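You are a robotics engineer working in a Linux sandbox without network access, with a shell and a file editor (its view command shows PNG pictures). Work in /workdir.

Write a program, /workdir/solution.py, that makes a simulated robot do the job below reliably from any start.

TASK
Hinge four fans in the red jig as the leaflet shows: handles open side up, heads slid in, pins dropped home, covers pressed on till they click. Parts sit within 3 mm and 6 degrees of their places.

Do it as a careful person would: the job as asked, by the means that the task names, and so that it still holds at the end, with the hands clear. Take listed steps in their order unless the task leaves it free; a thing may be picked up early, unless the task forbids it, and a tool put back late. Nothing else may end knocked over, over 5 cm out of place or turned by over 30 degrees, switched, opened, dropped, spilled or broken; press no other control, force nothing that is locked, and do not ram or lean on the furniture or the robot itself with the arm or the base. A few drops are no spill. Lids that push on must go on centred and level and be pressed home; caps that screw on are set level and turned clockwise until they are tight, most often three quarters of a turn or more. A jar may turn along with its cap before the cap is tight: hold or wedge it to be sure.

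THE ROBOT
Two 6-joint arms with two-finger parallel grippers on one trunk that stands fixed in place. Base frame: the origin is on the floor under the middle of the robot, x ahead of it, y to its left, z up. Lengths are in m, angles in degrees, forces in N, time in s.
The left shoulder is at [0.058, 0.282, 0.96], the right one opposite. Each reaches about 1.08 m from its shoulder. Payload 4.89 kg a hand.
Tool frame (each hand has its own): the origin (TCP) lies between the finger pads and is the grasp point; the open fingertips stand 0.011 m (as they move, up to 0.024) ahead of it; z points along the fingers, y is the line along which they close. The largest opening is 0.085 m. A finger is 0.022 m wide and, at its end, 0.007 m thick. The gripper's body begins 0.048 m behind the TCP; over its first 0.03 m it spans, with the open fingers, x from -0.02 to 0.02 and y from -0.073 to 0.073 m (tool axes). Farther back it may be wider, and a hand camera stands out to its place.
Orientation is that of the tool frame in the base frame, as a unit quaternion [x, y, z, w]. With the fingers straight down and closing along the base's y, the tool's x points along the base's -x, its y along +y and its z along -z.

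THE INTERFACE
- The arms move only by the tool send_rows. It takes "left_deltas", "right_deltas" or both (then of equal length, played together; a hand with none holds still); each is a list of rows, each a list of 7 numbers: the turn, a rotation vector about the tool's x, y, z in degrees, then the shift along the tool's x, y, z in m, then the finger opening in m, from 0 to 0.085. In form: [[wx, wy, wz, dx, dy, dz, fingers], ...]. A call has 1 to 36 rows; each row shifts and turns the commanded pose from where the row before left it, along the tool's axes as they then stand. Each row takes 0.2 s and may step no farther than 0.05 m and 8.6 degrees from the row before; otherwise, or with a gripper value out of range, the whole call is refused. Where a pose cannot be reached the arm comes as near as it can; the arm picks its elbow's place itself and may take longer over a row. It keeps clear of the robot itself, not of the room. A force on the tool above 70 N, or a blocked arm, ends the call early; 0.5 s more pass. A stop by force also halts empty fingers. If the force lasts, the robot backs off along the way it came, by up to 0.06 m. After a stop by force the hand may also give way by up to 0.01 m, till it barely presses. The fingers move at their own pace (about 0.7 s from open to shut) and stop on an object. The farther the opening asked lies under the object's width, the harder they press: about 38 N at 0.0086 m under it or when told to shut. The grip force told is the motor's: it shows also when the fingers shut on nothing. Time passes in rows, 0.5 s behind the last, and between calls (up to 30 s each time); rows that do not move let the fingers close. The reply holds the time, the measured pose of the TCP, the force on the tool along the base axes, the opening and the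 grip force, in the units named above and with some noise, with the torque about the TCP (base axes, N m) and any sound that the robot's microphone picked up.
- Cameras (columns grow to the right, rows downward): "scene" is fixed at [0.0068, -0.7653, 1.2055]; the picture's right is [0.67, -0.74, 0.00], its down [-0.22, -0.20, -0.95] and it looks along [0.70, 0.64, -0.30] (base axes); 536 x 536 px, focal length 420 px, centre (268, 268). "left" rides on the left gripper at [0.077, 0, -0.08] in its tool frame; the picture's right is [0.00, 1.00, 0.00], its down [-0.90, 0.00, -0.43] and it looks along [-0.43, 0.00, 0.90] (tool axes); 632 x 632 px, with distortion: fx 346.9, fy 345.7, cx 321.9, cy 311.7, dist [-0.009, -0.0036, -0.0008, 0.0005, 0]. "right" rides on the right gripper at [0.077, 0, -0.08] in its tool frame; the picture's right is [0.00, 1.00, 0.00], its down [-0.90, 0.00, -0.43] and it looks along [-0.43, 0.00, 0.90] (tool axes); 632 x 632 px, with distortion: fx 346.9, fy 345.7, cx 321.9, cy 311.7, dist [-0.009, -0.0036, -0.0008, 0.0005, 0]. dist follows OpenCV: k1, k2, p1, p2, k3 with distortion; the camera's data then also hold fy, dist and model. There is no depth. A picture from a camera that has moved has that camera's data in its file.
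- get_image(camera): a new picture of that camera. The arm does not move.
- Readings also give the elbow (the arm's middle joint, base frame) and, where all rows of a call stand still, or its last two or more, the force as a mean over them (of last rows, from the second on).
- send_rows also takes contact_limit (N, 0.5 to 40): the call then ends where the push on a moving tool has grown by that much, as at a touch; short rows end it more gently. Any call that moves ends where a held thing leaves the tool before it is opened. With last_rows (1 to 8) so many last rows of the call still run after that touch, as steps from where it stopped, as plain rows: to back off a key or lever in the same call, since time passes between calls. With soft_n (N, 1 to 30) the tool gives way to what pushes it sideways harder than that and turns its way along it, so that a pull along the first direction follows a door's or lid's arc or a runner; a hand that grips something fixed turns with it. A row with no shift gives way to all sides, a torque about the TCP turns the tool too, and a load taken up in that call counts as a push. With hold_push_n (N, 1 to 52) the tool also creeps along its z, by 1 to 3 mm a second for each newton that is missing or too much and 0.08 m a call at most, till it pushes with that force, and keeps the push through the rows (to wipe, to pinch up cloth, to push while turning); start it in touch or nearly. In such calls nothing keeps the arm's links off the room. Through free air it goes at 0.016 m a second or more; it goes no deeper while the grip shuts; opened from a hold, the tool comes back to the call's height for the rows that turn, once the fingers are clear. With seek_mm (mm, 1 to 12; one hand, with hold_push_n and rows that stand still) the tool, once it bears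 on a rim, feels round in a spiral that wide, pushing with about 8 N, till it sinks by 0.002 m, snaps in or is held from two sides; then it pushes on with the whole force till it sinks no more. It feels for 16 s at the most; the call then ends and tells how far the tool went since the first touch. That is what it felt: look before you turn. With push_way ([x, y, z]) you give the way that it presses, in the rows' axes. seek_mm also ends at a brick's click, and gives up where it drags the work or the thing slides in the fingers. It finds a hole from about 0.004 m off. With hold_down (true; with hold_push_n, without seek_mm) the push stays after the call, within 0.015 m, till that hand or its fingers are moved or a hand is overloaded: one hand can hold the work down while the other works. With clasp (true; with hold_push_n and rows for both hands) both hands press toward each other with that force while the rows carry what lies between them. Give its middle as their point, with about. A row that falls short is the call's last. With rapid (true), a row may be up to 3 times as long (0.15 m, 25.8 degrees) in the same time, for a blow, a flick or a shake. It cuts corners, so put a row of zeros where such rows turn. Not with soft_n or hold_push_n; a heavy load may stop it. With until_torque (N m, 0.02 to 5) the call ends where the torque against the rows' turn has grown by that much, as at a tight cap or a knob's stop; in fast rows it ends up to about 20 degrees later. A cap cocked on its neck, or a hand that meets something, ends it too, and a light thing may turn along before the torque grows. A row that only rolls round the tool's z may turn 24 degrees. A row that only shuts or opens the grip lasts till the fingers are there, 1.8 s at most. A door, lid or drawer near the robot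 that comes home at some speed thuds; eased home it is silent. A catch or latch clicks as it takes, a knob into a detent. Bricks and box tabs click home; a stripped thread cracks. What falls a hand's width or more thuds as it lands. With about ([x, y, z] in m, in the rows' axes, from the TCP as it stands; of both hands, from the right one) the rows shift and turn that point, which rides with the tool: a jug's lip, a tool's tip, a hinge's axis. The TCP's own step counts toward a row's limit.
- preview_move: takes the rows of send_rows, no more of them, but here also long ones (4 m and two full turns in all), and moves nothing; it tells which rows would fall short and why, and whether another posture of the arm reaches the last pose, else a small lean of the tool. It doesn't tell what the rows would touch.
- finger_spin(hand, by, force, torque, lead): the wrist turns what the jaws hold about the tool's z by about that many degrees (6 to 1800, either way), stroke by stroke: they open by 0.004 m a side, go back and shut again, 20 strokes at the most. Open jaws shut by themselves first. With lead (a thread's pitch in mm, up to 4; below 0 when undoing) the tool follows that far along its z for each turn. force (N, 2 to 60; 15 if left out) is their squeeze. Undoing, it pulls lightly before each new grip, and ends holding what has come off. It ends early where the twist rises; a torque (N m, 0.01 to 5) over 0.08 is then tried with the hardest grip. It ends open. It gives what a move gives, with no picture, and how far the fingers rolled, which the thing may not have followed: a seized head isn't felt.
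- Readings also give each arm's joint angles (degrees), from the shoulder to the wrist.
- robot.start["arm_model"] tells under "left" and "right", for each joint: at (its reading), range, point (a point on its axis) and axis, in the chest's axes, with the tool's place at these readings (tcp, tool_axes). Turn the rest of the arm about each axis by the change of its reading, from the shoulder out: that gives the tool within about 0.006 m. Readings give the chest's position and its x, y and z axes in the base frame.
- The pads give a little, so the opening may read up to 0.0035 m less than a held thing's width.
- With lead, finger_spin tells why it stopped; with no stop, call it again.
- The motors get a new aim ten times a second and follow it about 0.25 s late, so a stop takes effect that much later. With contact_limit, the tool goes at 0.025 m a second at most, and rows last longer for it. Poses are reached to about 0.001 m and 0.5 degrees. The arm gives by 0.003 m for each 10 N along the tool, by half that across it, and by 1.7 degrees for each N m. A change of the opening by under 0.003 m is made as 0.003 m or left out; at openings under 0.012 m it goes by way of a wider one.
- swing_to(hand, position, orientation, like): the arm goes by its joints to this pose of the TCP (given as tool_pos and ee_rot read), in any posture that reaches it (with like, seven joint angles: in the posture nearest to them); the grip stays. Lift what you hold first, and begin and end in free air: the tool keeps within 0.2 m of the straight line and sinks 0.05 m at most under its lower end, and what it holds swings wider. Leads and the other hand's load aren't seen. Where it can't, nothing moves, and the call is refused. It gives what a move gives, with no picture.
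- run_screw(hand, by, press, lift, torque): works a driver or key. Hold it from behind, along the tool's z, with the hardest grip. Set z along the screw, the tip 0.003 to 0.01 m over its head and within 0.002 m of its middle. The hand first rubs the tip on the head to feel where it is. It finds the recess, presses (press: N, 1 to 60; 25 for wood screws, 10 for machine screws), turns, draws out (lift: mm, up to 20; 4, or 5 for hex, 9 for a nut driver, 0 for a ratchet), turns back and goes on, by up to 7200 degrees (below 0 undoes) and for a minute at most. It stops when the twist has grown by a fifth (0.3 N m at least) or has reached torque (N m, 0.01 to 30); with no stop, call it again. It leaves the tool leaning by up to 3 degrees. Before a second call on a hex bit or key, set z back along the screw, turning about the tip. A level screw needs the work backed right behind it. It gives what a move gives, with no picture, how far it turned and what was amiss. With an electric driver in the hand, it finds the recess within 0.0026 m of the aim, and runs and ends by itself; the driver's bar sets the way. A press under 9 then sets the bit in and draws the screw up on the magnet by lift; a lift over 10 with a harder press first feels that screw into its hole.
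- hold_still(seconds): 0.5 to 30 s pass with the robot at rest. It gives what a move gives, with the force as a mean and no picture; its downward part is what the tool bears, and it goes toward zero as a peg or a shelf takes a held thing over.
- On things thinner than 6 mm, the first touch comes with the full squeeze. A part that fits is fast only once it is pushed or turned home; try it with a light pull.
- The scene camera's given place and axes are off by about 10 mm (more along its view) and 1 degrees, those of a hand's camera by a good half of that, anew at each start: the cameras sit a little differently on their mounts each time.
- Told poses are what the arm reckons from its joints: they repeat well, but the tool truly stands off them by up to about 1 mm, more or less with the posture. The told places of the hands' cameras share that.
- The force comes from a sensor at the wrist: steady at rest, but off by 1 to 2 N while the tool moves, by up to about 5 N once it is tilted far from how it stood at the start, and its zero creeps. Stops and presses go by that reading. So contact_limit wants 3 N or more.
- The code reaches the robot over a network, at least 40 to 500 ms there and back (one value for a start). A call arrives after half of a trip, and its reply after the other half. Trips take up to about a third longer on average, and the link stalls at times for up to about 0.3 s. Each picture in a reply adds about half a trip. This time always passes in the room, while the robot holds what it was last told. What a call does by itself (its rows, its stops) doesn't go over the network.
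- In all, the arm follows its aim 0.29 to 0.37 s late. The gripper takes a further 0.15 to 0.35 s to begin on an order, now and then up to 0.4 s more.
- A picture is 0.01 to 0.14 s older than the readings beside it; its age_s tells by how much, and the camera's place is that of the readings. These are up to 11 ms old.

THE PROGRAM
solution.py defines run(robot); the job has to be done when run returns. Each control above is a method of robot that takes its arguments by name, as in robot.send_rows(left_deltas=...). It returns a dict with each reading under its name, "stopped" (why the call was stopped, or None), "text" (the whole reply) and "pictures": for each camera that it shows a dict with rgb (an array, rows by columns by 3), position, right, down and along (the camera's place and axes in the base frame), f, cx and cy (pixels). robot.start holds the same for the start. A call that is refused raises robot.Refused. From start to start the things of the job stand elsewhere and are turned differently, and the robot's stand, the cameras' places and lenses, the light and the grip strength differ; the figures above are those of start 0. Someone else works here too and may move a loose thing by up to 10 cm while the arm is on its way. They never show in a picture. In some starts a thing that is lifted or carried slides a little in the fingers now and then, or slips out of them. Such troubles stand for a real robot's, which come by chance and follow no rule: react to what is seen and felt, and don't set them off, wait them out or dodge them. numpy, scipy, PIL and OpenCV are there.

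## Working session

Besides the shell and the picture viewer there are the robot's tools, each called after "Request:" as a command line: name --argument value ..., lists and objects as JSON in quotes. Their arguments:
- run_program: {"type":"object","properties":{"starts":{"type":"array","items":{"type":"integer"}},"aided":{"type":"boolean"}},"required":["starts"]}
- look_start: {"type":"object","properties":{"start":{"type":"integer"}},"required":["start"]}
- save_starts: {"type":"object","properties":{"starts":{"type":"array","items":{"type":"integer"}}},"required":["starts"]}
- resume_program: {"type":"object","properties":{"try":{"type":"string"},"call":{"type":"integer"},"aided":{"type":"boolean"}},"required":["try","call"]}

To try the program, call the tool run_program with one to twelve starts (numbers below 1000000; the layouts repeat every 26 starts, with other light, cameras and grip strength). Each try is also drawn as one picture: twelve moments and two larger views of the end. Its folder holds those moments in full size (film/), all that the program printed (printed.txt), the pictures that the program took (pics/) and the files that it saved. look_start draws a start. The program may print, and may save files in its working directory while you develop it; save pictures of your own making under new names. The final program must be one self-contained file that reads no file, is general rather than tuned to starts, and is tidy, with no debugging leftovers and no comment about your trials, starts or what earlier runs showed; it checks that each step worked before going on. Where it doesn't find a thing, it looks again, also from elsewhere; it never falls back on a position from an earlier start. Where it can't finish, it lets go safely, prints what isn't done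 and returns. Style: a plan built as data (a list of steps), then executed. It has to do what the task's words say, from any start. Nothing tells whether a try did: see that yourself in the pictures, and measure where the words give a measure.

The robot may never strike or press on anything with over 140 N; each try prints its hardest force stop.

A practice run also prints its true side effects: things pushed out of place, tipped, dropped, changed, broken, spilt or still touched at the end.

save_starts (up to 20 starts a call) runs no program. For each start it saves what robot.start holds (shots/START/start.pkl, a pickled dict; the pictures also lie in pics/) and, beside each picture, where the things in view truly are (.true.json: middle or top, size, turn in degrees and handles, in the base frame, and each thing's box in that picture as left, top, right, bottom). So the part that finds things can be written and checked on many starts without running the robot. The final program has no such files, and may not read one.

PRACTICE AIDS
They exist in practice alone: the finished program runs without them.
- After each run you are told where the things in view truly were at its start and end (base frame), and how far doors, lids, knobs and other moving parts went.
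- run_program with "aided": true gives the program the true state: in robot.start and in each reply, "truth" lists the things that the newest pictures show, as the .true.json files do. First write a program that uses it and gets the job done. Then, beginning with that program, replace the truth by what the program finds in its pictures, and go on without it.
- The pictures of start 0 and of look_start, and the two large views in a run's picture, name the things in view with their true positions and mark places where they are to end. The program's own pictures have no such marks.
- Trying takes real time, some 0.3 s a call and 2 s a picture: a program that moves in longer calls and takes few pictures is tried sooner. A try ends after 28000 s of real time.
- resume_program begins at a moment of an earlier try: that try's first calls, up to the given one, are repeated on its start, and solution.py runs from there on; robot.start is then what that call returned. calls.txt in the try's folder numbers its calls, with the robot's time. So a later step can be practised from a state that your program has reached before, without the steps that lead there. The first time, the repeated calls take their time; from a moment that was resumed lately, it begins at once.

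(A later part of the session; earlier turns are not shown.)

```bash
cd /workdir; cat src/b_shapes.py src/c_vision.py
```

```text
# ---------------------------------------------------------------------------- the things' shapes

FRONT, BACK, GRAZING, NOT_BACK, ALWAYS = (0.18, 2), (-2, -0.03), (-0.05, 0.05), (-0.03, 2), (-2, 2)


class Shape:
    """What a camera sees of a thing: points on its edges, in the thing's own frame.

    Each point has the edge's direction (none on a curved face, where the edge is the
    skyline) and the way to the brighter side (none if unknown). It shows while, for each
    of its two faces, the cosine between the normal and the way to the camera is within limits.
    """

    def __init__(self, layer, solids, screens=()):
        self.layer, self.solids, self.screens = layer, list(solids), list(screens)
        self.table = np.zeros((0, 19))

    def add(self, points, along, bright, face=NONE, limits=ALWAYS, other=NONE, other_limits=ALWAYS):
        columns = points, along, bright, face, limits, other, other_limits
        rows = np.hstack([np.broadcast_to(column, (len(points), np.shape(column)[-1])) for column in columns])
        self.table = np.vstack([self.table, rows])

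    def line(self, a, b, count, *looks):
        self.add(*straight(a, b, count), *looks)

    def rim(self, points, along, face, other, pale=True):
        """An edge between two faces: a skyline while one of them shows, a crease while both do."""
        self.add(points, along, -other * pale, other, BACK, face, NOT_BACK)
        self.add(points, along, -face * pale, face, BACK, other, FRONT)
        self.add(points, along, (face - other) * pale, face, FRONT, other, FRONT)

    def seen_from(self, eye, up):
        """Points, their edges' directions and bright sides that show from the eye, with the light from above."""
        points, along, bright, face, limits, other, other_limits = np.split(self.table, [3, 6, 9, 12, 14, 17], axis=1)
        ray, shown = unit(eye - points), np.ones(len(points), bool)
        for normal, (least, most) in ((face, limits.T), (other, other_limits.T)):
            cosine = (ray * normal).sum(1)
            shown &= (cosine > least) & (cosine < most)
        for box in self.screens:
            shown[shown] = ~box.hides(eye, points[shown])
        along = np.where(along.any(1, keepdims=True), along, np.cross(face, ray))
        crease = (limits[:, 0] == FRONT[0]) & (other_limits[:, 0] == FRONT[0])
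        bright = bright * np.where(crease, np.round(bright @ up), 1)[:, None]
        return points[shown], along[shown], bright[shown]


def straight(a, b, count):
    """Points and directions along a line."""
    a, b = np.array(a, float), np.array(b, float)
    return a + np.outer((np.arange(count) + 0.5) / count, b - a), np.tile(unit(b - a), (count, 1))


def arc(centre, radius, count, start=0.0, end=360.0, u=X, v=Y):
    """Points, directions and outward normals along an arc in the plane of u and v."""
    angle = np.radians(start + (end - start) * (np.arange(count) + 0.5) / count)[:, None]
    out = np.cos(angle) * u + np.sin(angle) * v
    return np.array(centre) + radius * out, np.cos(angle) * v - np.sin(angle) * u, out


def rounded(middle, radius, straights, start):
    """The same round a half-round end on the +x side of the middle, with straight sides back to start."""
    x, y, z = middle
    pieces = [arc(middle, radius, 12, -90, 90)]
    for side in (1, -1):
        points, along = straight((start, y + side * radius, z), (x, y + side * radius, z), straights)
        pieces.append((points, along, np.tile(side * Y, (straights, 1))))
    return [np.vstack(piece) for piece in zip(*pieces)]


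def stadium(half_length, radius, z):
    """The same round a bar with two half-round ends."""
    half = rounded((half_length - radius, 0, z), radius, 8, 0)
    return [np.vstack([piece, piece * (-1, -1, 1)]) for piece in half]


LANES = (135.0, 45.0, -45.0, -135.0)     # pocket centres along the jig's y
PLATE = Box((-65.6, -184.5, 0), (143.4, 184.5, 6))
POCKET_FLOOR, WALL_TOP = 15.0, 28.0
HANDLE_TOP, HINGE_X = 39.3, 46.0         # the handle's top face and its pin hole
LUG_HOLE = np.array([-42.5, 4.6, 8.0])   # from the middle of the head's drum
DRUM = 28.0
PIN_LENGTH = 32.0
BOLTS = [Box((x - 6, y - 6, 6), (x + 6, y + 6, 8), radius=6) for x in (-40, 30) for y in (-90, 90)]


def jig_shape():
    """Origin on the bench under the middle of the pockets, x towards the rails."""
    walls = []
    for y in LANES:
        walls += [Box((-64, y + s * 11, 0), (57, y + s * 20, WALL_TOP)) for s in (1, -1)]
        walls += [Box((-64, y - 20, 0), (-57, y + 20, WALL_TOP)), Box((57, y - 20, 0), (61, y + 20, 22)),
                  Box((63, y + 23.5, 0), (142, y + 29.5, 16)), Box((63, y - 32.5, 0), (142, y - 38.5, 16))]
    jig = Shape('red', [PLATE] + walls, [wall.moved(ORIGIN, -0.6) for wall in walls])
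    (near, right, _), (far, left, top) = PLATE.low, PLATE.high
    jig.line((near, right, top), (near, left, top), 30, X, -X, BACK)
    jig.line((far, right, top), (far, left, top), 30, -X, X, BACK)
    for s in (1, -1):
        jig.line((near, s * left, top), (far, s * left, top), 20, -s * Y, s * Y, BACK)
    for y in LANES:
        for s in (1, -1):
            for offset, z, *looks in ((20, WALL_TOP, Z, s * Y, FRONT), (20, WALL_TOP, -s * Y, s * Y, BACK),
                                      (20, top, s * Y, s * Y, FRONT), (11, 26.5, Z, -s * Y, FRONT)):
                jig.line((-57, y + s * offset, z), (57, y + s * offset, z), 10, *looks)
            jig.line((57, y + s * 13, WALL_TOP), (57, y + s * 20, WALL_TOP), 2, -X)
            inner, outer = y - 4.5 + s * 28, y - 4.5 + s * 34
            for offset, z, *looks in ((outer, 16, Z, s * Y, FRONT), (outer, top, s * Y, s * Y, FRONT),
                                      (inner, 14.5, Z, -s * Y, FRONT), (inner, top, -s * Y, -s * Y, FRONT)):
                jig.line((63, offset, z), (142, offset, z), 6, *looks)
        for x, half, z, *looks in ((-64.1, 20, WALL_TOP, X), (-64.1, 20, top, -X, -X, FRONT),
                                   (-57, 10, 26.5, Z, X, FRONT), (61, 20, 22, -X), (61, 20, top, X, X, FRONT)):
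            jig.line((x, y - half, z), (x, y + half, z), 6, *looks)
    return jig


def handle_shape():
    """Origin under its middle, x towards the fork, z to the open side."""
    fork, floor, ceiling = 35.0, 11.1, 27.5
    handle = Shape('grey', [Box((-56.5, -10.5, 0), (56.5, 10.5, HANDLE_TOP), radius=10.5)],
                   [Box((-46, -10, 0.6), (fork - 0.5, 10, 38.7)), Box((fork, -7, 0.6), (53, 7, floor - 0.6)),
                    Box((fork, -7, ceiling + 0.6), (53, 7, 38.7))])
    for z, face in ((HANDLE_TOP, Z), (0.4, -Z)):
        points, along, out = stadium(56.4, 10.5, z)
        handle.rim(points, along, face, out)
    for z, face in ((floor, Z), (ceiling, -Z)):
        points, along, out = rounded((HINGE_X, 0, z), 10.5, 2, fork)
        handle.rim(points[::2], along[::2], face, out[::2])
    for x, heights, start in ((-46, np.linspace(4, 35, 6), 90), (46, (3, 8, 31, 36), -90)):
        for z in heights:
            points, _, out = arc((x, 0, z), 10.5, 31, start, start + 180)
            handle.add(points, NONE, -out, out, GRAZING)
    handle.add(*arc((HINGE_X, 0, HANDLE_TOP), 3.9, 16), Z, FRONT)
    for s in (1, -1):
        handle.rim(*straight((fork, s * 10.5, floor), (fork, s * 10.5, ceiling), 5), s * Y, X)
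        handle.line((-50.9, s * 4.3, HANDLE_TOP), (15, s * 4.3, HANDLE_TOP), 12, s * Y, Z, FRONT)
    handle.line((-50.9, -3, HANDLE_TOP), (-50.9, 3, HANDLE_TOP), 4, -X, Z, FRONT)
    handle.line((15, -3, HANDLE_TOP), (15, 3, HANDLE_TOP), 4, X, Z, FRONT)
    return handle


def head_shape():
    """Origin in the middle of the drum, which lies along y with the grille at +y; the lug points along -x."""
    x, y, z = LUG_HOLE
    drum = Box((-DRUM, -DRUM, -27.5), (DRUM, DRUM, 27.5), turn(X, 90), DRUM)
    head = Shape('grey', [drum, Box((-50.2, y - 7.6, -z), (-20, y + 7.6, z), radius=7.5)],
                 [Box((-19, -26, -19), (19, 26, 19), turn(Y, angle)) for angle in (0, 30, 60)]
                 + [Box((-47, y - 6, 0.5 - z), (-20, y + 6, z - 0.5))])
    for along_drum in np.linspace(-16, 16, 9):
        points, _, out = arc((0, along_drum, 0), DRUM + 0.2, 72, u=X, v=Z)
        head.add(points, NONE, -out, out, GRAZING)
    points, along, out = arc((0, 20.1, 0), DRUM + 0.2, 36, u=X, v=Z)
    head.add(points, along, -Y, out, (0.3, 2))
    for s, radius, end in ((1, 26.4, 27.6), (-1, 24.9, -26.9)):
        for rim, distance, limits in ((radius, end, (-0.7, -0.03)), (radius + 0.6, end - s, (0.1, 0.7)),
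                                      (DRUM, s * 22.5, (0.7, 2)), (DRUM, s * 22.5, (-2, -0.7))):
            points, along, out = arc((0, distance, 0), rim, 36, u=X, v=Z)
            if limits[0] > 0:
                head.add(points, along, -out, s * Y, limits, out, BACK)
            else:
                head.add(points, along, -s * Y, s * Y, limits, out, NOT_BACK)
    for s in (1, -1):
        head.add(*arc((x, y, s * z), 2.5, 14), s * Z, FRONT)
        points, along, out = (piece * (-1, 1, 1) for piece in rounded((-x, y, s * z), 7.6, 5, 31))
        head.rim(points, along, s * Z, out)
    return head


def cover_shape():
    """Origin in the middle of its top face; underneath it has a rib."""
    cover = Shape('grey', [Box((-56.5, -10.3, -3), (56.5, 10.3, 0), radius=10.3), Box((-15, -3.8, -6), (15, 3.8, -3))],
                  [Box((-50, -9, -2.2), (50, 9, -0.4))])
    for z, face in ((0.0, Z), (-2.6, -Z)):
        points, along, out = stadium(55.9, 10.2, z)
        cover.add(points, along, NONE, out, BACK, face, NOT_BACK)
    for s in (1, -1):
        for z, limits in ((-6, ALWAYS), (-3, FRONT)):
            cover.line((-14, s * 3.8, z), (14, s * 3.8, z), 7, NONE, s * Y, limits, -Z, FRONT)
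            cover.line((s * 14.7, -3, z), (s * 14.7, 3, z), 2, NONE, s * X, limits, -Z, FRONT)
    return cover


def pin_shape():
    """Origin in the middle of its head's top, the shank along -z."""
    pin = Shape('grey', [Box((-3.5, -3.5, -2.5), (3.5, 3.5, 0), radius=3.5),
                         Box((-2, -2, -PIN_LENGTH), (2, 2, -2.5), radius=2)], [Box((-2.3, -2.3, -2), (2.3, 2.3, -0.5))])
    points, along, out = arc((0, 0, -0.3), 3.3, 20)
    pin.add(points, along, -out, Z, FRONT)
    pin.add(points, along, -Z, Z, (-2, FRONT[0]), out, (0.4, 2))
    for radius, heights in ((3.4, (-0.8, -1.3, -1.8)), (2.0, np.linspace(-6, 1.5 - PIN_LENGTH, 16))):
        for z in heights:
            points, _, out = arc((0, 0, z), radius, 63)
            pin.add(points, NONE, NONE, out, GRAZING)
    points, along, out = arc((0, 0, 0.3 - PIN_LENGTH), 1.8, 16)
    pin.add(points, along, NONE, out, (0.25, 2))
    return pin


JIG = jig_shape()


# ---------------------------------------------------------------------------- pictures

def fingertip(gap):
    """How far the fingertips stand ahead of the TCP at this opening."""
    return np.sqrt(57.5 ** 2 - (gap / 2 - 5.5) ** 2) - 33.0


def finger_boxes(gap):
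    """Boxes round the palm, the fingers and their links, in the tool frame."""
    inner, tip = gap / 2, fingertip(gap)
    link = shift(0, 13, -77.5) @ turn(X, -np.degrees(np.arcsin((inner - 5.5) / 57.5)))
    finger = [Box((-12, inner, tip - 38), (12, inner + 13, tip + 0.5)),
              Box((-15, inner - 1, tip - 62), (15, inner + 33, tip - 33)),
              Box((-20, -7, 0), (20, 7, 64), link),
              Box((-13, inner + 19, -95), (13, max(inner + 33, 64), tip - 44))]
    return finger + [box.moved(turn(Z, 180)) for box in finger] + [Box((-38, -38, -130), (38, 38, -63))]


class View:
    """One picture of a hand's camera."""

    def __init__(self, picture, arm):
        axes = np.column_stack([picture['right'], picture['down'], picture['along']])
        self.told = arm.placed(picture['position'], Rotation.from_matrix(axes))
        if arm.mount is None:
            arm.mount = inverse(arm.pose) @ self.told
        self.arm, self.tool, self.rgb = arm, self.told @ inverse(arm.mount), np.asarray(picture['rgb'])
        self.fingers = [box.moved(self.tool, 0.5) for box in finger_boxes(arm.width)]
        self.focal = np.array([picture['f'], picture.get('fy', picture['f'])])
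        self.centre = np.array([picture['cx'], picture['cy']])
        self.lens = np.array(picture.get('dist', np.zeros(5)), float)
        self.layers = {}

    @property
    def pose(self):
        return self.told @ self.arm.mount_error

    def project(self, points):
        pose = self.pose
        local = (points - pose[:3, 3]) @ pose[:3, :3]
        depth = np.maximum(local[..., 2], 1e-3)
        x, y = np.clip(local[..., 0] / depth, -2, 2), np.clip(local[..., 1] / depth, -2, 2)
        k1, k2, p1, p2, k3 = self.lens
        r2 = x * x + y * y
        gain = 1 + r2 * (k1 + r2 * (k2 + r2 * k3))
        bent = np.stack([x * gain + 2 * p1 * x * y + p2 * (r2 + 2 * x * x),
                         y * gain + 2 * p2 * x * y + p1 * (r2 + 2 * y * y)], -1)
        return bent * self.focal + self.centre

    def shows(self, points, screens=()):
        """Which of the points lie in the picture, with neither the fingers nor a screen before them."""
        pixels, eye = self.project(points), self.pose[:3, 3]
        shown = ((pixels > 6) & (pixels < np.array(self.rgb.shape[1::-1]) - 7)).all(-1)
        for box in self.fingers + list(screens):
            shown &= ~box.hides(eye, points)
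        return shown

    def layer(self, name):
        """One number for each pixel."""
        if name not in self.layers:
            red, green, blue = cv2.split(self.rgb.astype(np.float32))
            if name == 'red':
                layer = red
            elif name == 'grey':
                layer = (red + green + blue) / 3
            elif name == 'redness':
                layer = np.clip((red - np.maximum(green, blue)) / (red + 25) * 5 - 0.6, 0, 1)
            else:
                layer = np.full_like(red, 1.0)
                for box in self.fingers:
                    outline = self.project(box.corners).astype(np.int32)
                    cv2.fillConvexPoly(layer, cv2.convexHull(outline), 0.0)
            self.layers[name] = layer
        return self.layers[name]

    def sample(self, name, pixels):
        pixels = pixels.astype(np.float32)
        return cv2.remap(self.layer(name), pixels[..., 0], pixels[..., 1], cv2.INTER_LINEAR)

    def edges(self, shape, pose, screens=()):
        """The shape's edge points that show, with their pixels, normals in the picture and bright sides."""
        points, along, bright = shape.seen_from(apply(inverse(pose), self.pose[:3, 3]), pose[2, :3])
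        points, along, bright = apply(pose, points), along @ pose[:3, :3].T, bright @ pose[:3, :3].T
        shown = self.shows(points, screens)
        points, along, bright = points[shown], along[shown], bright[shown]
        pixels = self.project(points)
        normals = unit(self.project(points + 0.1 * along) - pixels) @ np.array([[0.0, 1.0], [-1.0, 0.0]])
        sides = np.sign(((self.project(points + 0.1 * bright) - pixels) * normals).sum(1))
        return points, pixels, normals, sides

    def nearest_edges(self, name, pixels, normals, sides, reach):
        """Offset and contrast of the best brightness step along each normal, and where all is glaring white."""
        steps = np.arange(-reach - 1, reach + 1.01, 0.5)
        line = pixels[:, None] + steps[:, None] * normals[:, None]
        across = (normals[:, ::-1] * (1, -1))[:, None]
        spots = [(line + k * across).astype(np.float32) for k in (-1, 0, 1)]
        profile = sum(cv2.remap(self.layer(name), s[..., 0], s[..., 1], cv2.INTER_CUBIC) for s in spots) / 3
        slope = profile[:, 2:] - profile[:, :-2]
        slope = np.where(sides[:, None] == 0, np.abs(slope), slope * sides[:, None])
        before, at, after = slope[:, :-2], slope[:, 1:-1], slope[:, 2:]
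        worth = np.where((at >= before) & (at > after), np.sqrt(np.maximum(at, 0)), 0)
        worth = worth * np.exp(-0.5 * (steps[2:-2] / reach) ** 2)
        best = np.arange(len(pixels)), worth.argmax(1)
        bend = np.minimum(before[best] - 2 * at[best] + after[best], -1e-6)
        offsets = steps[2:-2][best[1]] + np.clip(0.25 * (before[best] - after[best]) / bend, -0.5, 0.5)
        return offsets, np.where(worth[best] > 0, at[best], 0), profile.min(1) > 238


Fit = namedtuple('Fit', 'pose score count')
LEAST_CONTRAST = 4.0


def fit(shape, pose, views, slack, reaches=(4, 3, 2, 1.5, 1.5), screens=(), pivot=ORIGIN):
    """Move the shape until its edges lie on those in the pictures.

    slack tells how far it may be off, along and about the axes of the pivot (a frame that rides
    on the shape). The score is the share of its edge points that then have an edge under them.
    """
    start, stiffness = pose @ pivot, 1 / np.array(slack, float) ** 2
    score = count = 0
    for reach in reaches:
        axes, rows = pose @ pivot, [np.zeros((0, 9))]
        for view in views:
            points, pixels, normals, sides = view.edges(shape, pose, screens)
            if len(points):
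                pull = np.stack([((view.project(points + 0.1 * axis) - pixels) * normals).sum(1) * 10
                                 for axis in axes[:3, :3].T], 1)
                rows.append(np.column_stack([pull, np.radians(np.cross(apply(inverse(axes), points), pull)),
                                             *view.nearest_edges(shape.layer, pixels, normals, sides, reach)]))
        rows = np.vstack(rows)
        slopes, offsets, found, glare = rows[:, :6], rows[:, 6], rows[:, 7] > LEAST_CONTRAST, rows[:, 8] > 0
        drift, step = twist(inverse(start) @ axes), np.zeros(6)
        for width in (1.0, 0.5, 0.25, 0.2, 0.2):
            weights = found / (1 + ((offsets - slopes @ step) / (width * reach)) ** 2)
            step = np.linalg.solve(slopes.T @ (slopes * weights[:, None]) + np.diag(stiffness),
                                   slopes.T @ (weights * offsets) - stiffness * drift)
        pose = axes @ frame(step[:3], step[3:]) @ inverse(pivot)
        near = np.maximum(0.7, 0.3 * np.linalg.norm(slopes[:, :3], axis=1))
        hits = found & (np.abs(offsets - slopes @ step) < near)
        count = (hits | ~glare).sum()
        score = hits.sum() / max(count, 20)
    return Fit(pose, score, count)


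def hunt(shape, pose, views, moves, blur=2.0, screens=()):
    """The pose after that one of the moves which lays the shape best on the pictures' edges."""
    total = np.zeros(len(moves))
    for view in views:
        points, _, normals, sides = view.edges(shape, pose, screens)
        if not len(points):
            continue
        few = slice(None, None, 1 + len(points) // 250)
        soft = cv2.GaussianBlur(view.layer(shape.layer), (0, 0), blur)
        pixels = view.project(apply(pose @ moves, apply(inverse(pose), points[few]))).astype(np.float32)
        slope = sum(cv2.remap(cv2.Sobel(soft, -1, 1 - k, k, scale=blur / 8), pixels[..., 0], pixels[..., 1],
                              cv2.INTER_LINEAR) * normals[few, k] for k in (0, 1))
        total += np.tanh(np.where(sides[few] == 0, np.abs(slope), slope * sides[few]) / 12).sum(1)
    return pose @ moves[total.argmax()]


class Sheet:
    """A level sheet of square cells, onto which pictures are laid."""

    def __init__(self, middle, half_x, half_y, cell):
        self.cell = cell
        x, y = np.meshgrid(span(half_x, cell), span(half_y, cell))
        self.points = np.stack([x, y, 0 * x], -1) + middle

    def laid(self, view, name):
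        """The layer seen from straight above, and where the picture has it."""
        pixels = view.project(self.points)
        return view.sample(name, pixels), view.sample('free', pixels) > 0.99


def rotated(pattern, angle):
    middle = (np.array(pattern.shape[::-1]) - 1) / 2
    return cv2.warpAffine(pattern, cv2.getRotationMatrix2D(tuple(middle), -angle, 1), pattern.shape[::-1])
```

```bash
cd /workdir; cat src/d_arm.py src/e_parts.py src/f_find.py
```

```text
# ---------------------------------------------------------------------------- the arms

UPPER_ARM, FOREARM, SIDEWAYS, WRIST, HAND = 425.0, 392.0, 134.0, 100.0, 242.0
FULL_STRETCH = 809.0      # shoulder to wrist, short of a straight elbow
OPEN = 85.0
BENCH = 760.0             # about the height of the bench; the jig then tells it exactly
ROOM = 12.0               # kept free round the arm and its load on the way


def hand_balls(gap):
    """Balls (x, y, z, radius) that fill the gripper, its camera and its flange, in the tool frame."""
    inner, tip = gap / 2, fingertip(gap)
    finger = [(x, inner + 3.5, tip - 3.2, 3.6) for x in (-7.8, -2.6, 2.6, 7.8)]
    finger += [(x, inner + 6, tip - back, 6) for x in (-6, 0, 6) for back in (12, 19, 26, 33)]
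    finger += [(x, inner + out, tip - back, 9) for x in (-5, 5) for out, back in ((9, 42), (17, 46), (24, 51))]
    finger += [(x, inner + 7, tip - 45, 7) for x in (-13, 13)]
    finger += [(0, 0.5 * inner + 36, tip - 64, 14), (0, 55, -78, 17), (0, 20, -72, 22)]
    body = [(0, 0, z, 42) for z in range(-95, -245, -25)]
    body += [(x, y, z, 18) for x, z in ((81, -88), (86, -99), (65, -108), (48, -115)) for y in (-4, 4)]
    body += [(-42, y, z, 20) for y in (-6, 6) for z in (-92, -104)]
    return np.array(finger + [(x, -y, z, r) for x, y, z, r in finger] + body, float)


class Arm:
    """One arm: where it can go, how it gets there, what it holds and what it last felt."""

    def __init__(self, robot, name):
        self.robot, self.name, self.side = robot, name, 1 if name == 'left' else -1
        self.origin = ORIGIN
        self.base = 1000 * np.add(robot.start['chest position'], robot.start['arm_model'][name]['point'][0])
        self.home = shift(*self.base + (420, 0, 170)) @ pointing()
        self.heard = ''
        self.read(robot.start)
        self.aim, self.gap = self.pose, min(self.width, OPEN)
        self.mount, self.mount_error = None, ORIGIN
        self.load, self.grasp = None, None
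        self.reckon_from(shift(z=BENCH))

    def reckon_from(self, origin):
        """From now on give all poses in the frame of this one."""
        back = inverse(origin)
        self.origin, self.home, self.pose, self.aim = (back @ p for p in (self.origin, self.home, self.pose, self.aim))
        self.base = apply(back, self.base)

    def placed(self, position, rotation):
        return self.origin @ frame(1000 * np.array(position), rotation.as_rotvec(degrees=True))

    def read(self, reply):
        own = {key[len(self.name) + 1:]: value for key, value in reply.items() if key.startswith(self.name)}
        self.pose = self.placed(own['tool_pos'], Rotation.from_quat(own['ee_rot']))
        self.width, self.force, self.stopped = 1000 * own['grip_width'], np.array(own['ft_force']), reply['stopped']
        self.heard += ' '.join(line for line in reply['text'].splitlines() if line.startswith('heard'))

    def joints(self, poses):
        """For a stack of tool poses: the reach to spare (below zero: none), and points along the links."""
        z = poses[:, :3, 2]
        centre = poses[:, :3, 3] - HAND * z - self.base
        radius = np.sqrt(np.maximum(centre[:, 0] ** 2 + centre[:, 1] ** 2 - SIDEWAYS ** 2, 1.0))
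        azimuth = np.arctan2(centre[:, 1], centre[:, 0]) + self.side * np.arctan2(SIDEWAYS, radius)
        left = np.stack([-np.sin(azimuth), np.cos(azimuth), 0 * azimuth], 1)
        link = unit(np.cross(z, left))
        inner = centre - WRIST * link
        outer = inner + self.side * SIDEWAYS * left
        stretch = np.linalg.norm(outer, axis=1, keepdims=True)
        share = np.minimum((stretch ** 2 + UPPER_ARM ** 2 - FOREARM ** 2) / (2 * stretch), UPPER_ARM)
        elbow = unit(outer) * share + np.cross(unit(outer), left) * np.sqrt(UPPER_ARM ** 2 - share ** 2)
        roll = np.degrees(np.arccos(np.clip(-(poses[:, :3, 0] * link).sum(1), -1, 1)))
        spare = np.min([FULL_STRETCH - stretch[:, 0], stretch[:, 0] - 250, 5 * (171 - roll)], 0)
        links = ((elbow, outer, 12), (outer + self.side * 15 * left, inner, 5), (inner, centre, 4))
        return spare, self.base + np.stack([a + k * (b - a) for a, b, n in links for k in np.linspace(0, 1, n)], 1)

    def spare_reach(self, *poses):
        return self.joints(np.array(poses))[0].min()

    def clearance(self, poses, balls, obstacles):
        """For each pose, the least distance of the links and of the hand's balls from the obstacles."""
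        poses = np.array(poses)
        links = self.joints(poses)[1]
        sizes = np.r_[balls[:, 3], np.full(links.shape[1], 46.0)]
        return room_round(np.concatenate([apply(poses, balls[:, :3]), links], 1), sizes, obstacles)

    def bulk(self):
        """The hand's balls together with its load."""
        if self.load is None:
            return hand_balls(self.gap)
        points = apply(inverse(self.grasp), self.load.hull())
        return np.vstack([hand_balls(self.width), np.c_[points, np.zeros(len(points))]])

    def between(self, a, b, step=40.0):
        """Poses on the straight way from a to b, with the hand rolling the way round that its joint allows."""
        ends = []
        for pose in (a, b):
            lean = unit(np.cross(-Z, pose[:3, 2])) * np.degrees(np.arccos(np.clip(-pose[2, 2], -1, 1)))
            out = pose[:3, 3] - HAND * pose[:3, 2] - self.base
            ahead = np.degrees(np.arctan2(out[1], out[0]) + self.side * SIDEWAYS / np.hypot(*out[:2]))
            ends.append(np.r_[pose[:3, 3], lean, ahead + wrap(heading(frame(NONE, -lean) @ pose @ DOWN) - ahead)])
        change = ends[1] - ends[0]
        count = int(max(np.linalg.norm(change[:3]) / step, np.linalg.norm(change[3:]) / 7.5)) + 1
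        states = [ends[0] + change * (k + 1) / count for k in range(count)]
        return [frame(state[:3], state[3:6]) @ pointing(state[6]) for state in states]

    def drawn_in(self, pose, least=0.0):
        """The pose moved towards the arm's base: by least, and on until it is within reach."""
        inward = unit((self.base - pose[:3, 3]) * (1, 1, 0))
        poses = np.tile(pose, (80, 1, 1))
        poses[:, :3, 3] += np.outer(least + 4.0 * np.arange(80), inward)
        return poses[np.argmax(self.joints(poses)[0] > 0)]

    def route(self, goal, obstacles):
        """A way to the goal: straight up till all is clear, across, and straight down. None if there is none."""
        balls, shafts = self.bulk(), []
        for end in (self.aim, goal):
            shaft = [end] + [self.drawn_in(shift(z=rise) @ end) for rise in range(5, 125, 5)]
            shafts.append(shaft[:1 + np.argmax(self.clearance(shaft, balls, obstacles) > ROOM)])
        tops = [shaft[-1] for shaft in shafts]
        needed = min(ROOM, self.clearance(tops, balls, obstacles).min()) - 1
        low = min(top[2, 3] for top in tops)
        for rise, inward in [(rise, inward) for rise in (0, 15, 30, 50, 80, 120, 190, 280) for inward in (0, 90, 200)]:
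            lifted = [self.drawn_in(shift(z=max(low + rise - top[2, 3], 0)) @ top, inward) for top in tops]
            way = []
            for a, b in zip([tops[0]] + lifted, lifted + [tops[1]]):
                if max(apart(a, b)) > 0.01:
                    way += [self.drawn_in(pose) for pose in self.between(a, b, 25.0)] + [b]
            if self.spare_reach(goal, *way) > 0 and self.clearance(way + tops, balls, obstacles).min() > needed:
                return shafts[0][3::3] + tops[:1] * 2 * (len(shafts[0]) > 1) + way + shafts[1][::-3] + [goal]
        return None

    def play(self, poses, rest=0, **options):
        """Send the tool through the poses; False if the move was stopped on the way."""
        rows, aims = [], [self.aim]
        for pose in list(poses) + [poses[-1] if poses else self.aim] * rest:
            distance, angle = apart(aims[-1], pose)
            for part in [pose] if distance < 48 and angle < 8.4 else self.between(aims[-1], pose):
                step = twist(inverse(aims[-1]) @ part)
                rows.append([*map(float, step[3:]), *map(float, step[:3] / 1000), self.gap / 1000])
                aims.append(part)
        for first in range(0, len(rows), 36):
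            self.read(self.robot.send_rows(**{self.name + '_deltas': rows[first:first + 36]}, **options))
            if self.stopped:
                self.aim = self.pose
                return False
        # The rows are steps, so the aim kept here is drawn to where the tool has come to rest.
        lag = twist(inverse(aims[-1]) @ self.pose)
        share = 0.0 if not rest else 1.0 if np.linalg.norm(lag[:3]) > 1.5 else 0.4
        self.aim = aims[-1] @ frame(share * lag[:3], share * lag[3:])
        return True

    def slide(self, goal, step=20.0, rest=0, **options):
        return self.play(self.between(self.aim, goal, step), rest, **options)

    def set_fingers(self, gap):
        self.gap = float(np.clip(gap, 0, OPEN))
        return self.play([], rest=3)

    def travel(self, goal, obstacles):
        """Go to the goal through free air."""
        way = self.route(goal, obstacles)
        if way is None:
            raise Trouble(f'the {self.name} arm finds no free way')
        arrived = self.play(way, rest=2)
        if arrived and apart(self.pose, goal)[0] > 1.5:
            arrived = self.slide(goal, rest=2)
        if not arrived or apart(self.pose, goal)[0] > 4:
            raise Trouble(f'the {self.name} arm was held up: {self.stopped}')

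    def look(self):
        view = View(self.robot.get_image(camera=self.name)['pictures'][self.name], self)
        self.pose = view.tool
        return view

    def viewpoint(self, target, distance, yaw=0.0, tilt=0.0):
        """The tool pose within reach from which the camera best looks at the target."""
        turned = pointing(yaw, tilt)
        camera = turned @ self.mount
        return self.drawn_in(shift(*(target - distance * camera[:3, 2] - camera[:3, 3])) @ turned)


# ---------------------------------------------------------------------------- the parts

def bar(x, y, start, end, radius):
    """Distance from a round-ended bar along x, below zero inside."""
    return np.hypot(x - np.clip(x, start, end), y) - radius


class Part:
    """A part in the pose in which it was last seen. Each kind of part tells:

    marks, face, size, turns  light and dark marks on a level face, its middle and size, the turns to try
    supply, height, stand     where such parts are laid out (x, y, half sizes), how high, and on what
    distance, slack, good     from how far to look, how far a guess may be off, the score of a true fit
    width, tips, tilts        its width in the jaws, where the fingertips may lie, how the hand may lean
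    seat, entry, held_to      its place on the handle; from where it goes in, and where it is let go
    """
    stand, spins, held_to = (), (0,), ORIGIN

    def __init__(self, pose):
        self.pose, self.lane = pose, None

    def boxes(self, margin=0.0):
        return [box.moved(self.pose, margin) for box in self.shape.solids]

    @classmethod
    def hull(cls):
        return np.vstack([box.lattice() for box in cls.shape.solids])

    @classmethod
    def grasps(cls):
        """Tool poses in the part's frame, and how much each is disliked."""
        choices = list(product(cls.tips, (0, 180), cls.tilts))
        poses = [shift(*tip) @ pointing(yaw, tilt) @ shift(z=-fingertip(cls.width)) for tip, yaw, tilt in choices]
        return np.array(poses), np.array([(tip[0] / 25) ** 2 + yaw / 360 + (tilt / 25) ** 2 for tip, yaw, tilt in choices])

    @classmethod
    def fitted(cls, pose, views, screens=()):
        return fit(cls.shape, pose, views, np.array(cls.slack), (4, 3, 2, 1.5, 1.5), screens)


class Handle(Part):
    name, shape = 'handle', handle_shape()
    face, size, turns = (0, 0, HANDLE_TOP), 62, range(0, 360, 5)
    supply, height = (80, 370, 230, 200), 0.0
    distance, slack, good = 320, (3, 3, 0.7, 0.3, 0.3, 4), 0.75
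    width, opening = 21.0, 31.0
    tips, tilts = [(x, 0, HANDLE_TOP - 16) for x in (-20, 0, 18)], (-15, 0, 12, 24, 33, 41, 48)
    seat, entry = ORIGIN, shift(z=24)

    @staticmethod
    def marks(x, y):
        top, hole = bar(x, y, -46, 46, 10.5), bar(x, y, HINGE_X, HINGE_X, 3.9)
        return np.select([hole < 0, (np.abs(x + 18) < 33) & (np.abs(y) < 4.3), top < 0, top < 4], [-3, -1.2, 1, -0.4])


class Head(Part):
    name, shape = 'head', head_shape()
    face, size, turns = LUG_HOLE, 22, range(0, 360, 15)
    supply, height = (20, -320, 170, 150), 32.0
    stand = [Box((-68, -50, -32), (60, 50, -26)), Box((-50, -4, -32), (-34, 13, -8))]
    distance, slack, good = 280, (3, 3, 1, 0.5, 2, 8), 0.6
    width, opening = 55.0, 67.0
    tips, tilts = [(0, 0, -8)], (0, 8, 15, 21, 27)
    seat, entry = shift(HINGE_X - LUG_HOLE[0], -LUG_HOLE[1], 19.3), shift(24, 0, 20)

    @staticmethod
    def marks(x, y):
        lug, hole = bar(x, y, 0, 12, 7.0), np.hypot(x, y)
        return np.select([hole < 2.2, hole < 3.4, lug < 0, (lug < 7) & (x < 6)], [-14, 0, 1, -0.25])

    @classmethod
    def fitted(cls, pose, views, screens=()):
        swings = shift(*LUG_HOLE) @ grid([0], [0], [0], [0], [0], span(30, 1.5)) @ shift(*-LUG_HOLE)
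        fits = [super(Head, cls).fitted(guess, views, screens) for guess in (pose, hunt(cls.shape, pose, views, swings))]
        return max(fits, key=lambda found: found.score)


class Pin(Part):
    name, shape = 'pin', pin_shape()
    face, size, turns = NONE, 10, [0]
    supply, height = (-125, 0, 70, 200), 36.0
    stand = [Box((-24, -24, -36), (24, 24, -18))]
    distance, slack, good = 210, (2, 2, 0.7, 1, 1, 0.01), 0.45
    width, opening = 7.0, 17.0
    tips, tilts, spins = [(0, 0, -7)], (0, 8, 16), (0, -25, 25, -50, 50)
    seat, entry, held_to = shift(HINGE_X, 0, HANDLE_TOP), shift(z=PIN_LENGTH + 7), shift(z=12)

    @staticmethod
    def marks(x, y):
        return np.select([np.hypot(x, y) < 3.3, np.hypot(x, y) < 4.5, np.hypot(x, y) < 9], [1, 0, -0.2])


class Cover(Part):
    name, shape = 'cover', cover_shape()
    face, size, turns = NONE, 68, range(-90, 90, 5)
    supply, height = (-80, 330, 110, 180), 17.0
    stand = [Box((-48, -34, -17), (48, 34, -11)), Box((-48, -34, -17), (-28, 34, -3)), Box((28, -34, -17), (48, 34, -3))]
    distance, slack, good = 300, (3, 3, 0.7, 0.3, 0.3, 4), 0.75
    width, opening = 20.4, 31.0
    tips, tilts = [(0, 0, -3.5)], (0, 5, 10)
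    seat, entry = shift(z=HANDLE_TOP + 3), shift(0, -24, 16)

    @staticmethod
    def marks(x, y):
        top = bar(x, y, -46, 46, 10.3)
        return np.select([top < 0, top < 2, top < 10], [1, 0, -1])


KINDS = Handle, Head, Pin, Cover


# ---------------------------------------------------------------------------- finding things

def spot_jig(views):
    """Where the red plate roughly lies, or None."""
    sheet = Sheet((800, -100, 12), 500, 700, 5.0)
    votes = sum((2 * red - 1) * seen for red, seen in (sheet.laid(view, 'redness') for view in views))
    x, y = np.meshgrid(span(250, sheet.cell), span(250, sheet.cell))
    half = (PLATE.high - PLATE.low) / 2
    edge = np.maximum(np.abs(x) - half[0], np.abs(y) - half[1])
    pattern = np.select([edge < 0, edge < 25], [1, -1]).astype(np.float32)
    tries = [(cv2.minMaxLoc(cv2.filter2D(np.sign(votes), -1, rotated(pattern, yaw))), yaw) for yaw in span(40, 2)]
    (_, best, _, (column, row)), yaw = max(tries, key=lambda t: t[0][1])
    if best < 0.5 * np.abs(pattern).sum():
        return None
    return shift(*sheet.points[row, column, :2]) @ turn(Z, yaw) @ shift(-PLATE.low[0] - half[0])


def fit_jig_roughly(view):
    """The jig in one picture, where it may be a finger's width off the origin."""
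    pose = hunt(JIG, ORIGIN, [view], grid(span(18, 3), span(18, 3), span(16, 8), yaw=span(3, 1.5)), 3.0)
    pose = hunt(JIG, pose, [view], grid(span(4, 2), span(3, 1.5), span(6, 3), span(1, 1), span(1, 1), span(1, 0.5)))
    return fit(JIG, pose, [view], (20, 20, 20, 2, 2, 4), (5, 4, 3, 2, 1.5, 1.5))


def calibrate(arm, views):
    """Find how the camera truly sits on the hand, as that which makes the jig stand still in all pictures."""
    fits = [(view, fit_jig_roughly(view)) for view in views]
    fits = [(view, inverse(view.pose) @ found.pose) for view, found in fits if found.score > 0.8]
    if len(fits) < 4:
        return False

    def misfit(x):
        jig = apply(frame(x[:3], x[3:6]), PLATE.corners)
        gaps = [apply(view.told @ frame(x[6:9], x[9:]) @ seen, PLATE.corners) - jig for view, seen in fits]
        return np.r_[np.ravel(gaps), 0.05 * x[6:], jig[0, 2]]

    x = least_squares(misfit, np.zeros(12), loss='soft_l1', f_scale=0.5).x
    arm.mount_error = frame(x[6:9], x[9:])
    jig = fit(JIG, frame(x[:3], x[3:6]), views, (5, 5, 5, 1, 1, 1), (2, 1.5, 1.5))
    if jig.score > 0.75:
        arm.reckon_from(jig.pose)
    return jig.score > 0.75


def likely_places(kind, views, area, count):
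    """Poses, the best first, at which the pictures show something like the kind's marks."""
    x, y, half_x, half_y = area
    cell = 1.0 if kind.size < 30 else 1.5
    sheet = Sheet((x, y, kind.height + kind.face[2]), half_x + kind.size, half_y + kind.size, cell)
    layers = [sheet.laid(view, 'grey') for view in views]
    picture = sum(np.sqrt(grey) * seen for grey, seen in layers) / np.maximum(sum(seen for _, seen in layers), 1)
    picture = picture.astype(np.float32)
    axis = cell * span(round(kind.size / cell), 1)
    pattern = kind.marks(*np.meshgrid(axis, axis)).astype(np.float32)
    best, best_turn = np.zeros_like(picture), np.zeros_like(picture)
    for yaw in kind.turns:
        turned = rotated(pattern, yaw)
        weights = np.abs(turned) / np.abs(turned).sum()
        mean, square = cv2.filter2D(picture, -1, weights), cv2.filter2D(picture ** 2, -1, weights)
        signed = turned / np.abs(turned).sum() - weights * turned.sum() / np.abs(turned).sum()
        likeness = cv2.filter2D(picture, -1, signed) / np.sqrt(np.maximum(square - mean ** 2, 0) + 1.0)
        best_turn[likeness > best] = yaw
        best = np.maximum(best, likeness)
    best[(np.abs(sheet.points[..., :2] - (x, y)) > (half_x, half_y)).any(-1)] = 0
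    places = []
    while len(places) < count and best.max() > 0.3:
        row, column = np.unravel_index(best.argmax(), best.shape)
        places.append(shift(*sheet.points[row, column]) @ turn(Z, best_turn[row, column]) @ shift(*-np.array(kind.face)))
        cv2.circle(best, (int(column), int(row)), int(14 / cell), 0, -1)
    return places


def find_parts(kind, views, area, known):
    """The parts of a kind that the pictures show in the area, the surest first, apart from those known."""
    fits = [kind.fitted(pose, views) for pose in likely_places(kind, views, area, 12)]
    parts = list(known)
    for found in sorted(fits, key=lambda found: -found.score):
        if found.score > kind.good and all(apart(part.pose, found.pose)[0] > 0.9 * kind.width for part in parts):
            parts.append(kind(found.pose))
    return parts[len(known):]
```

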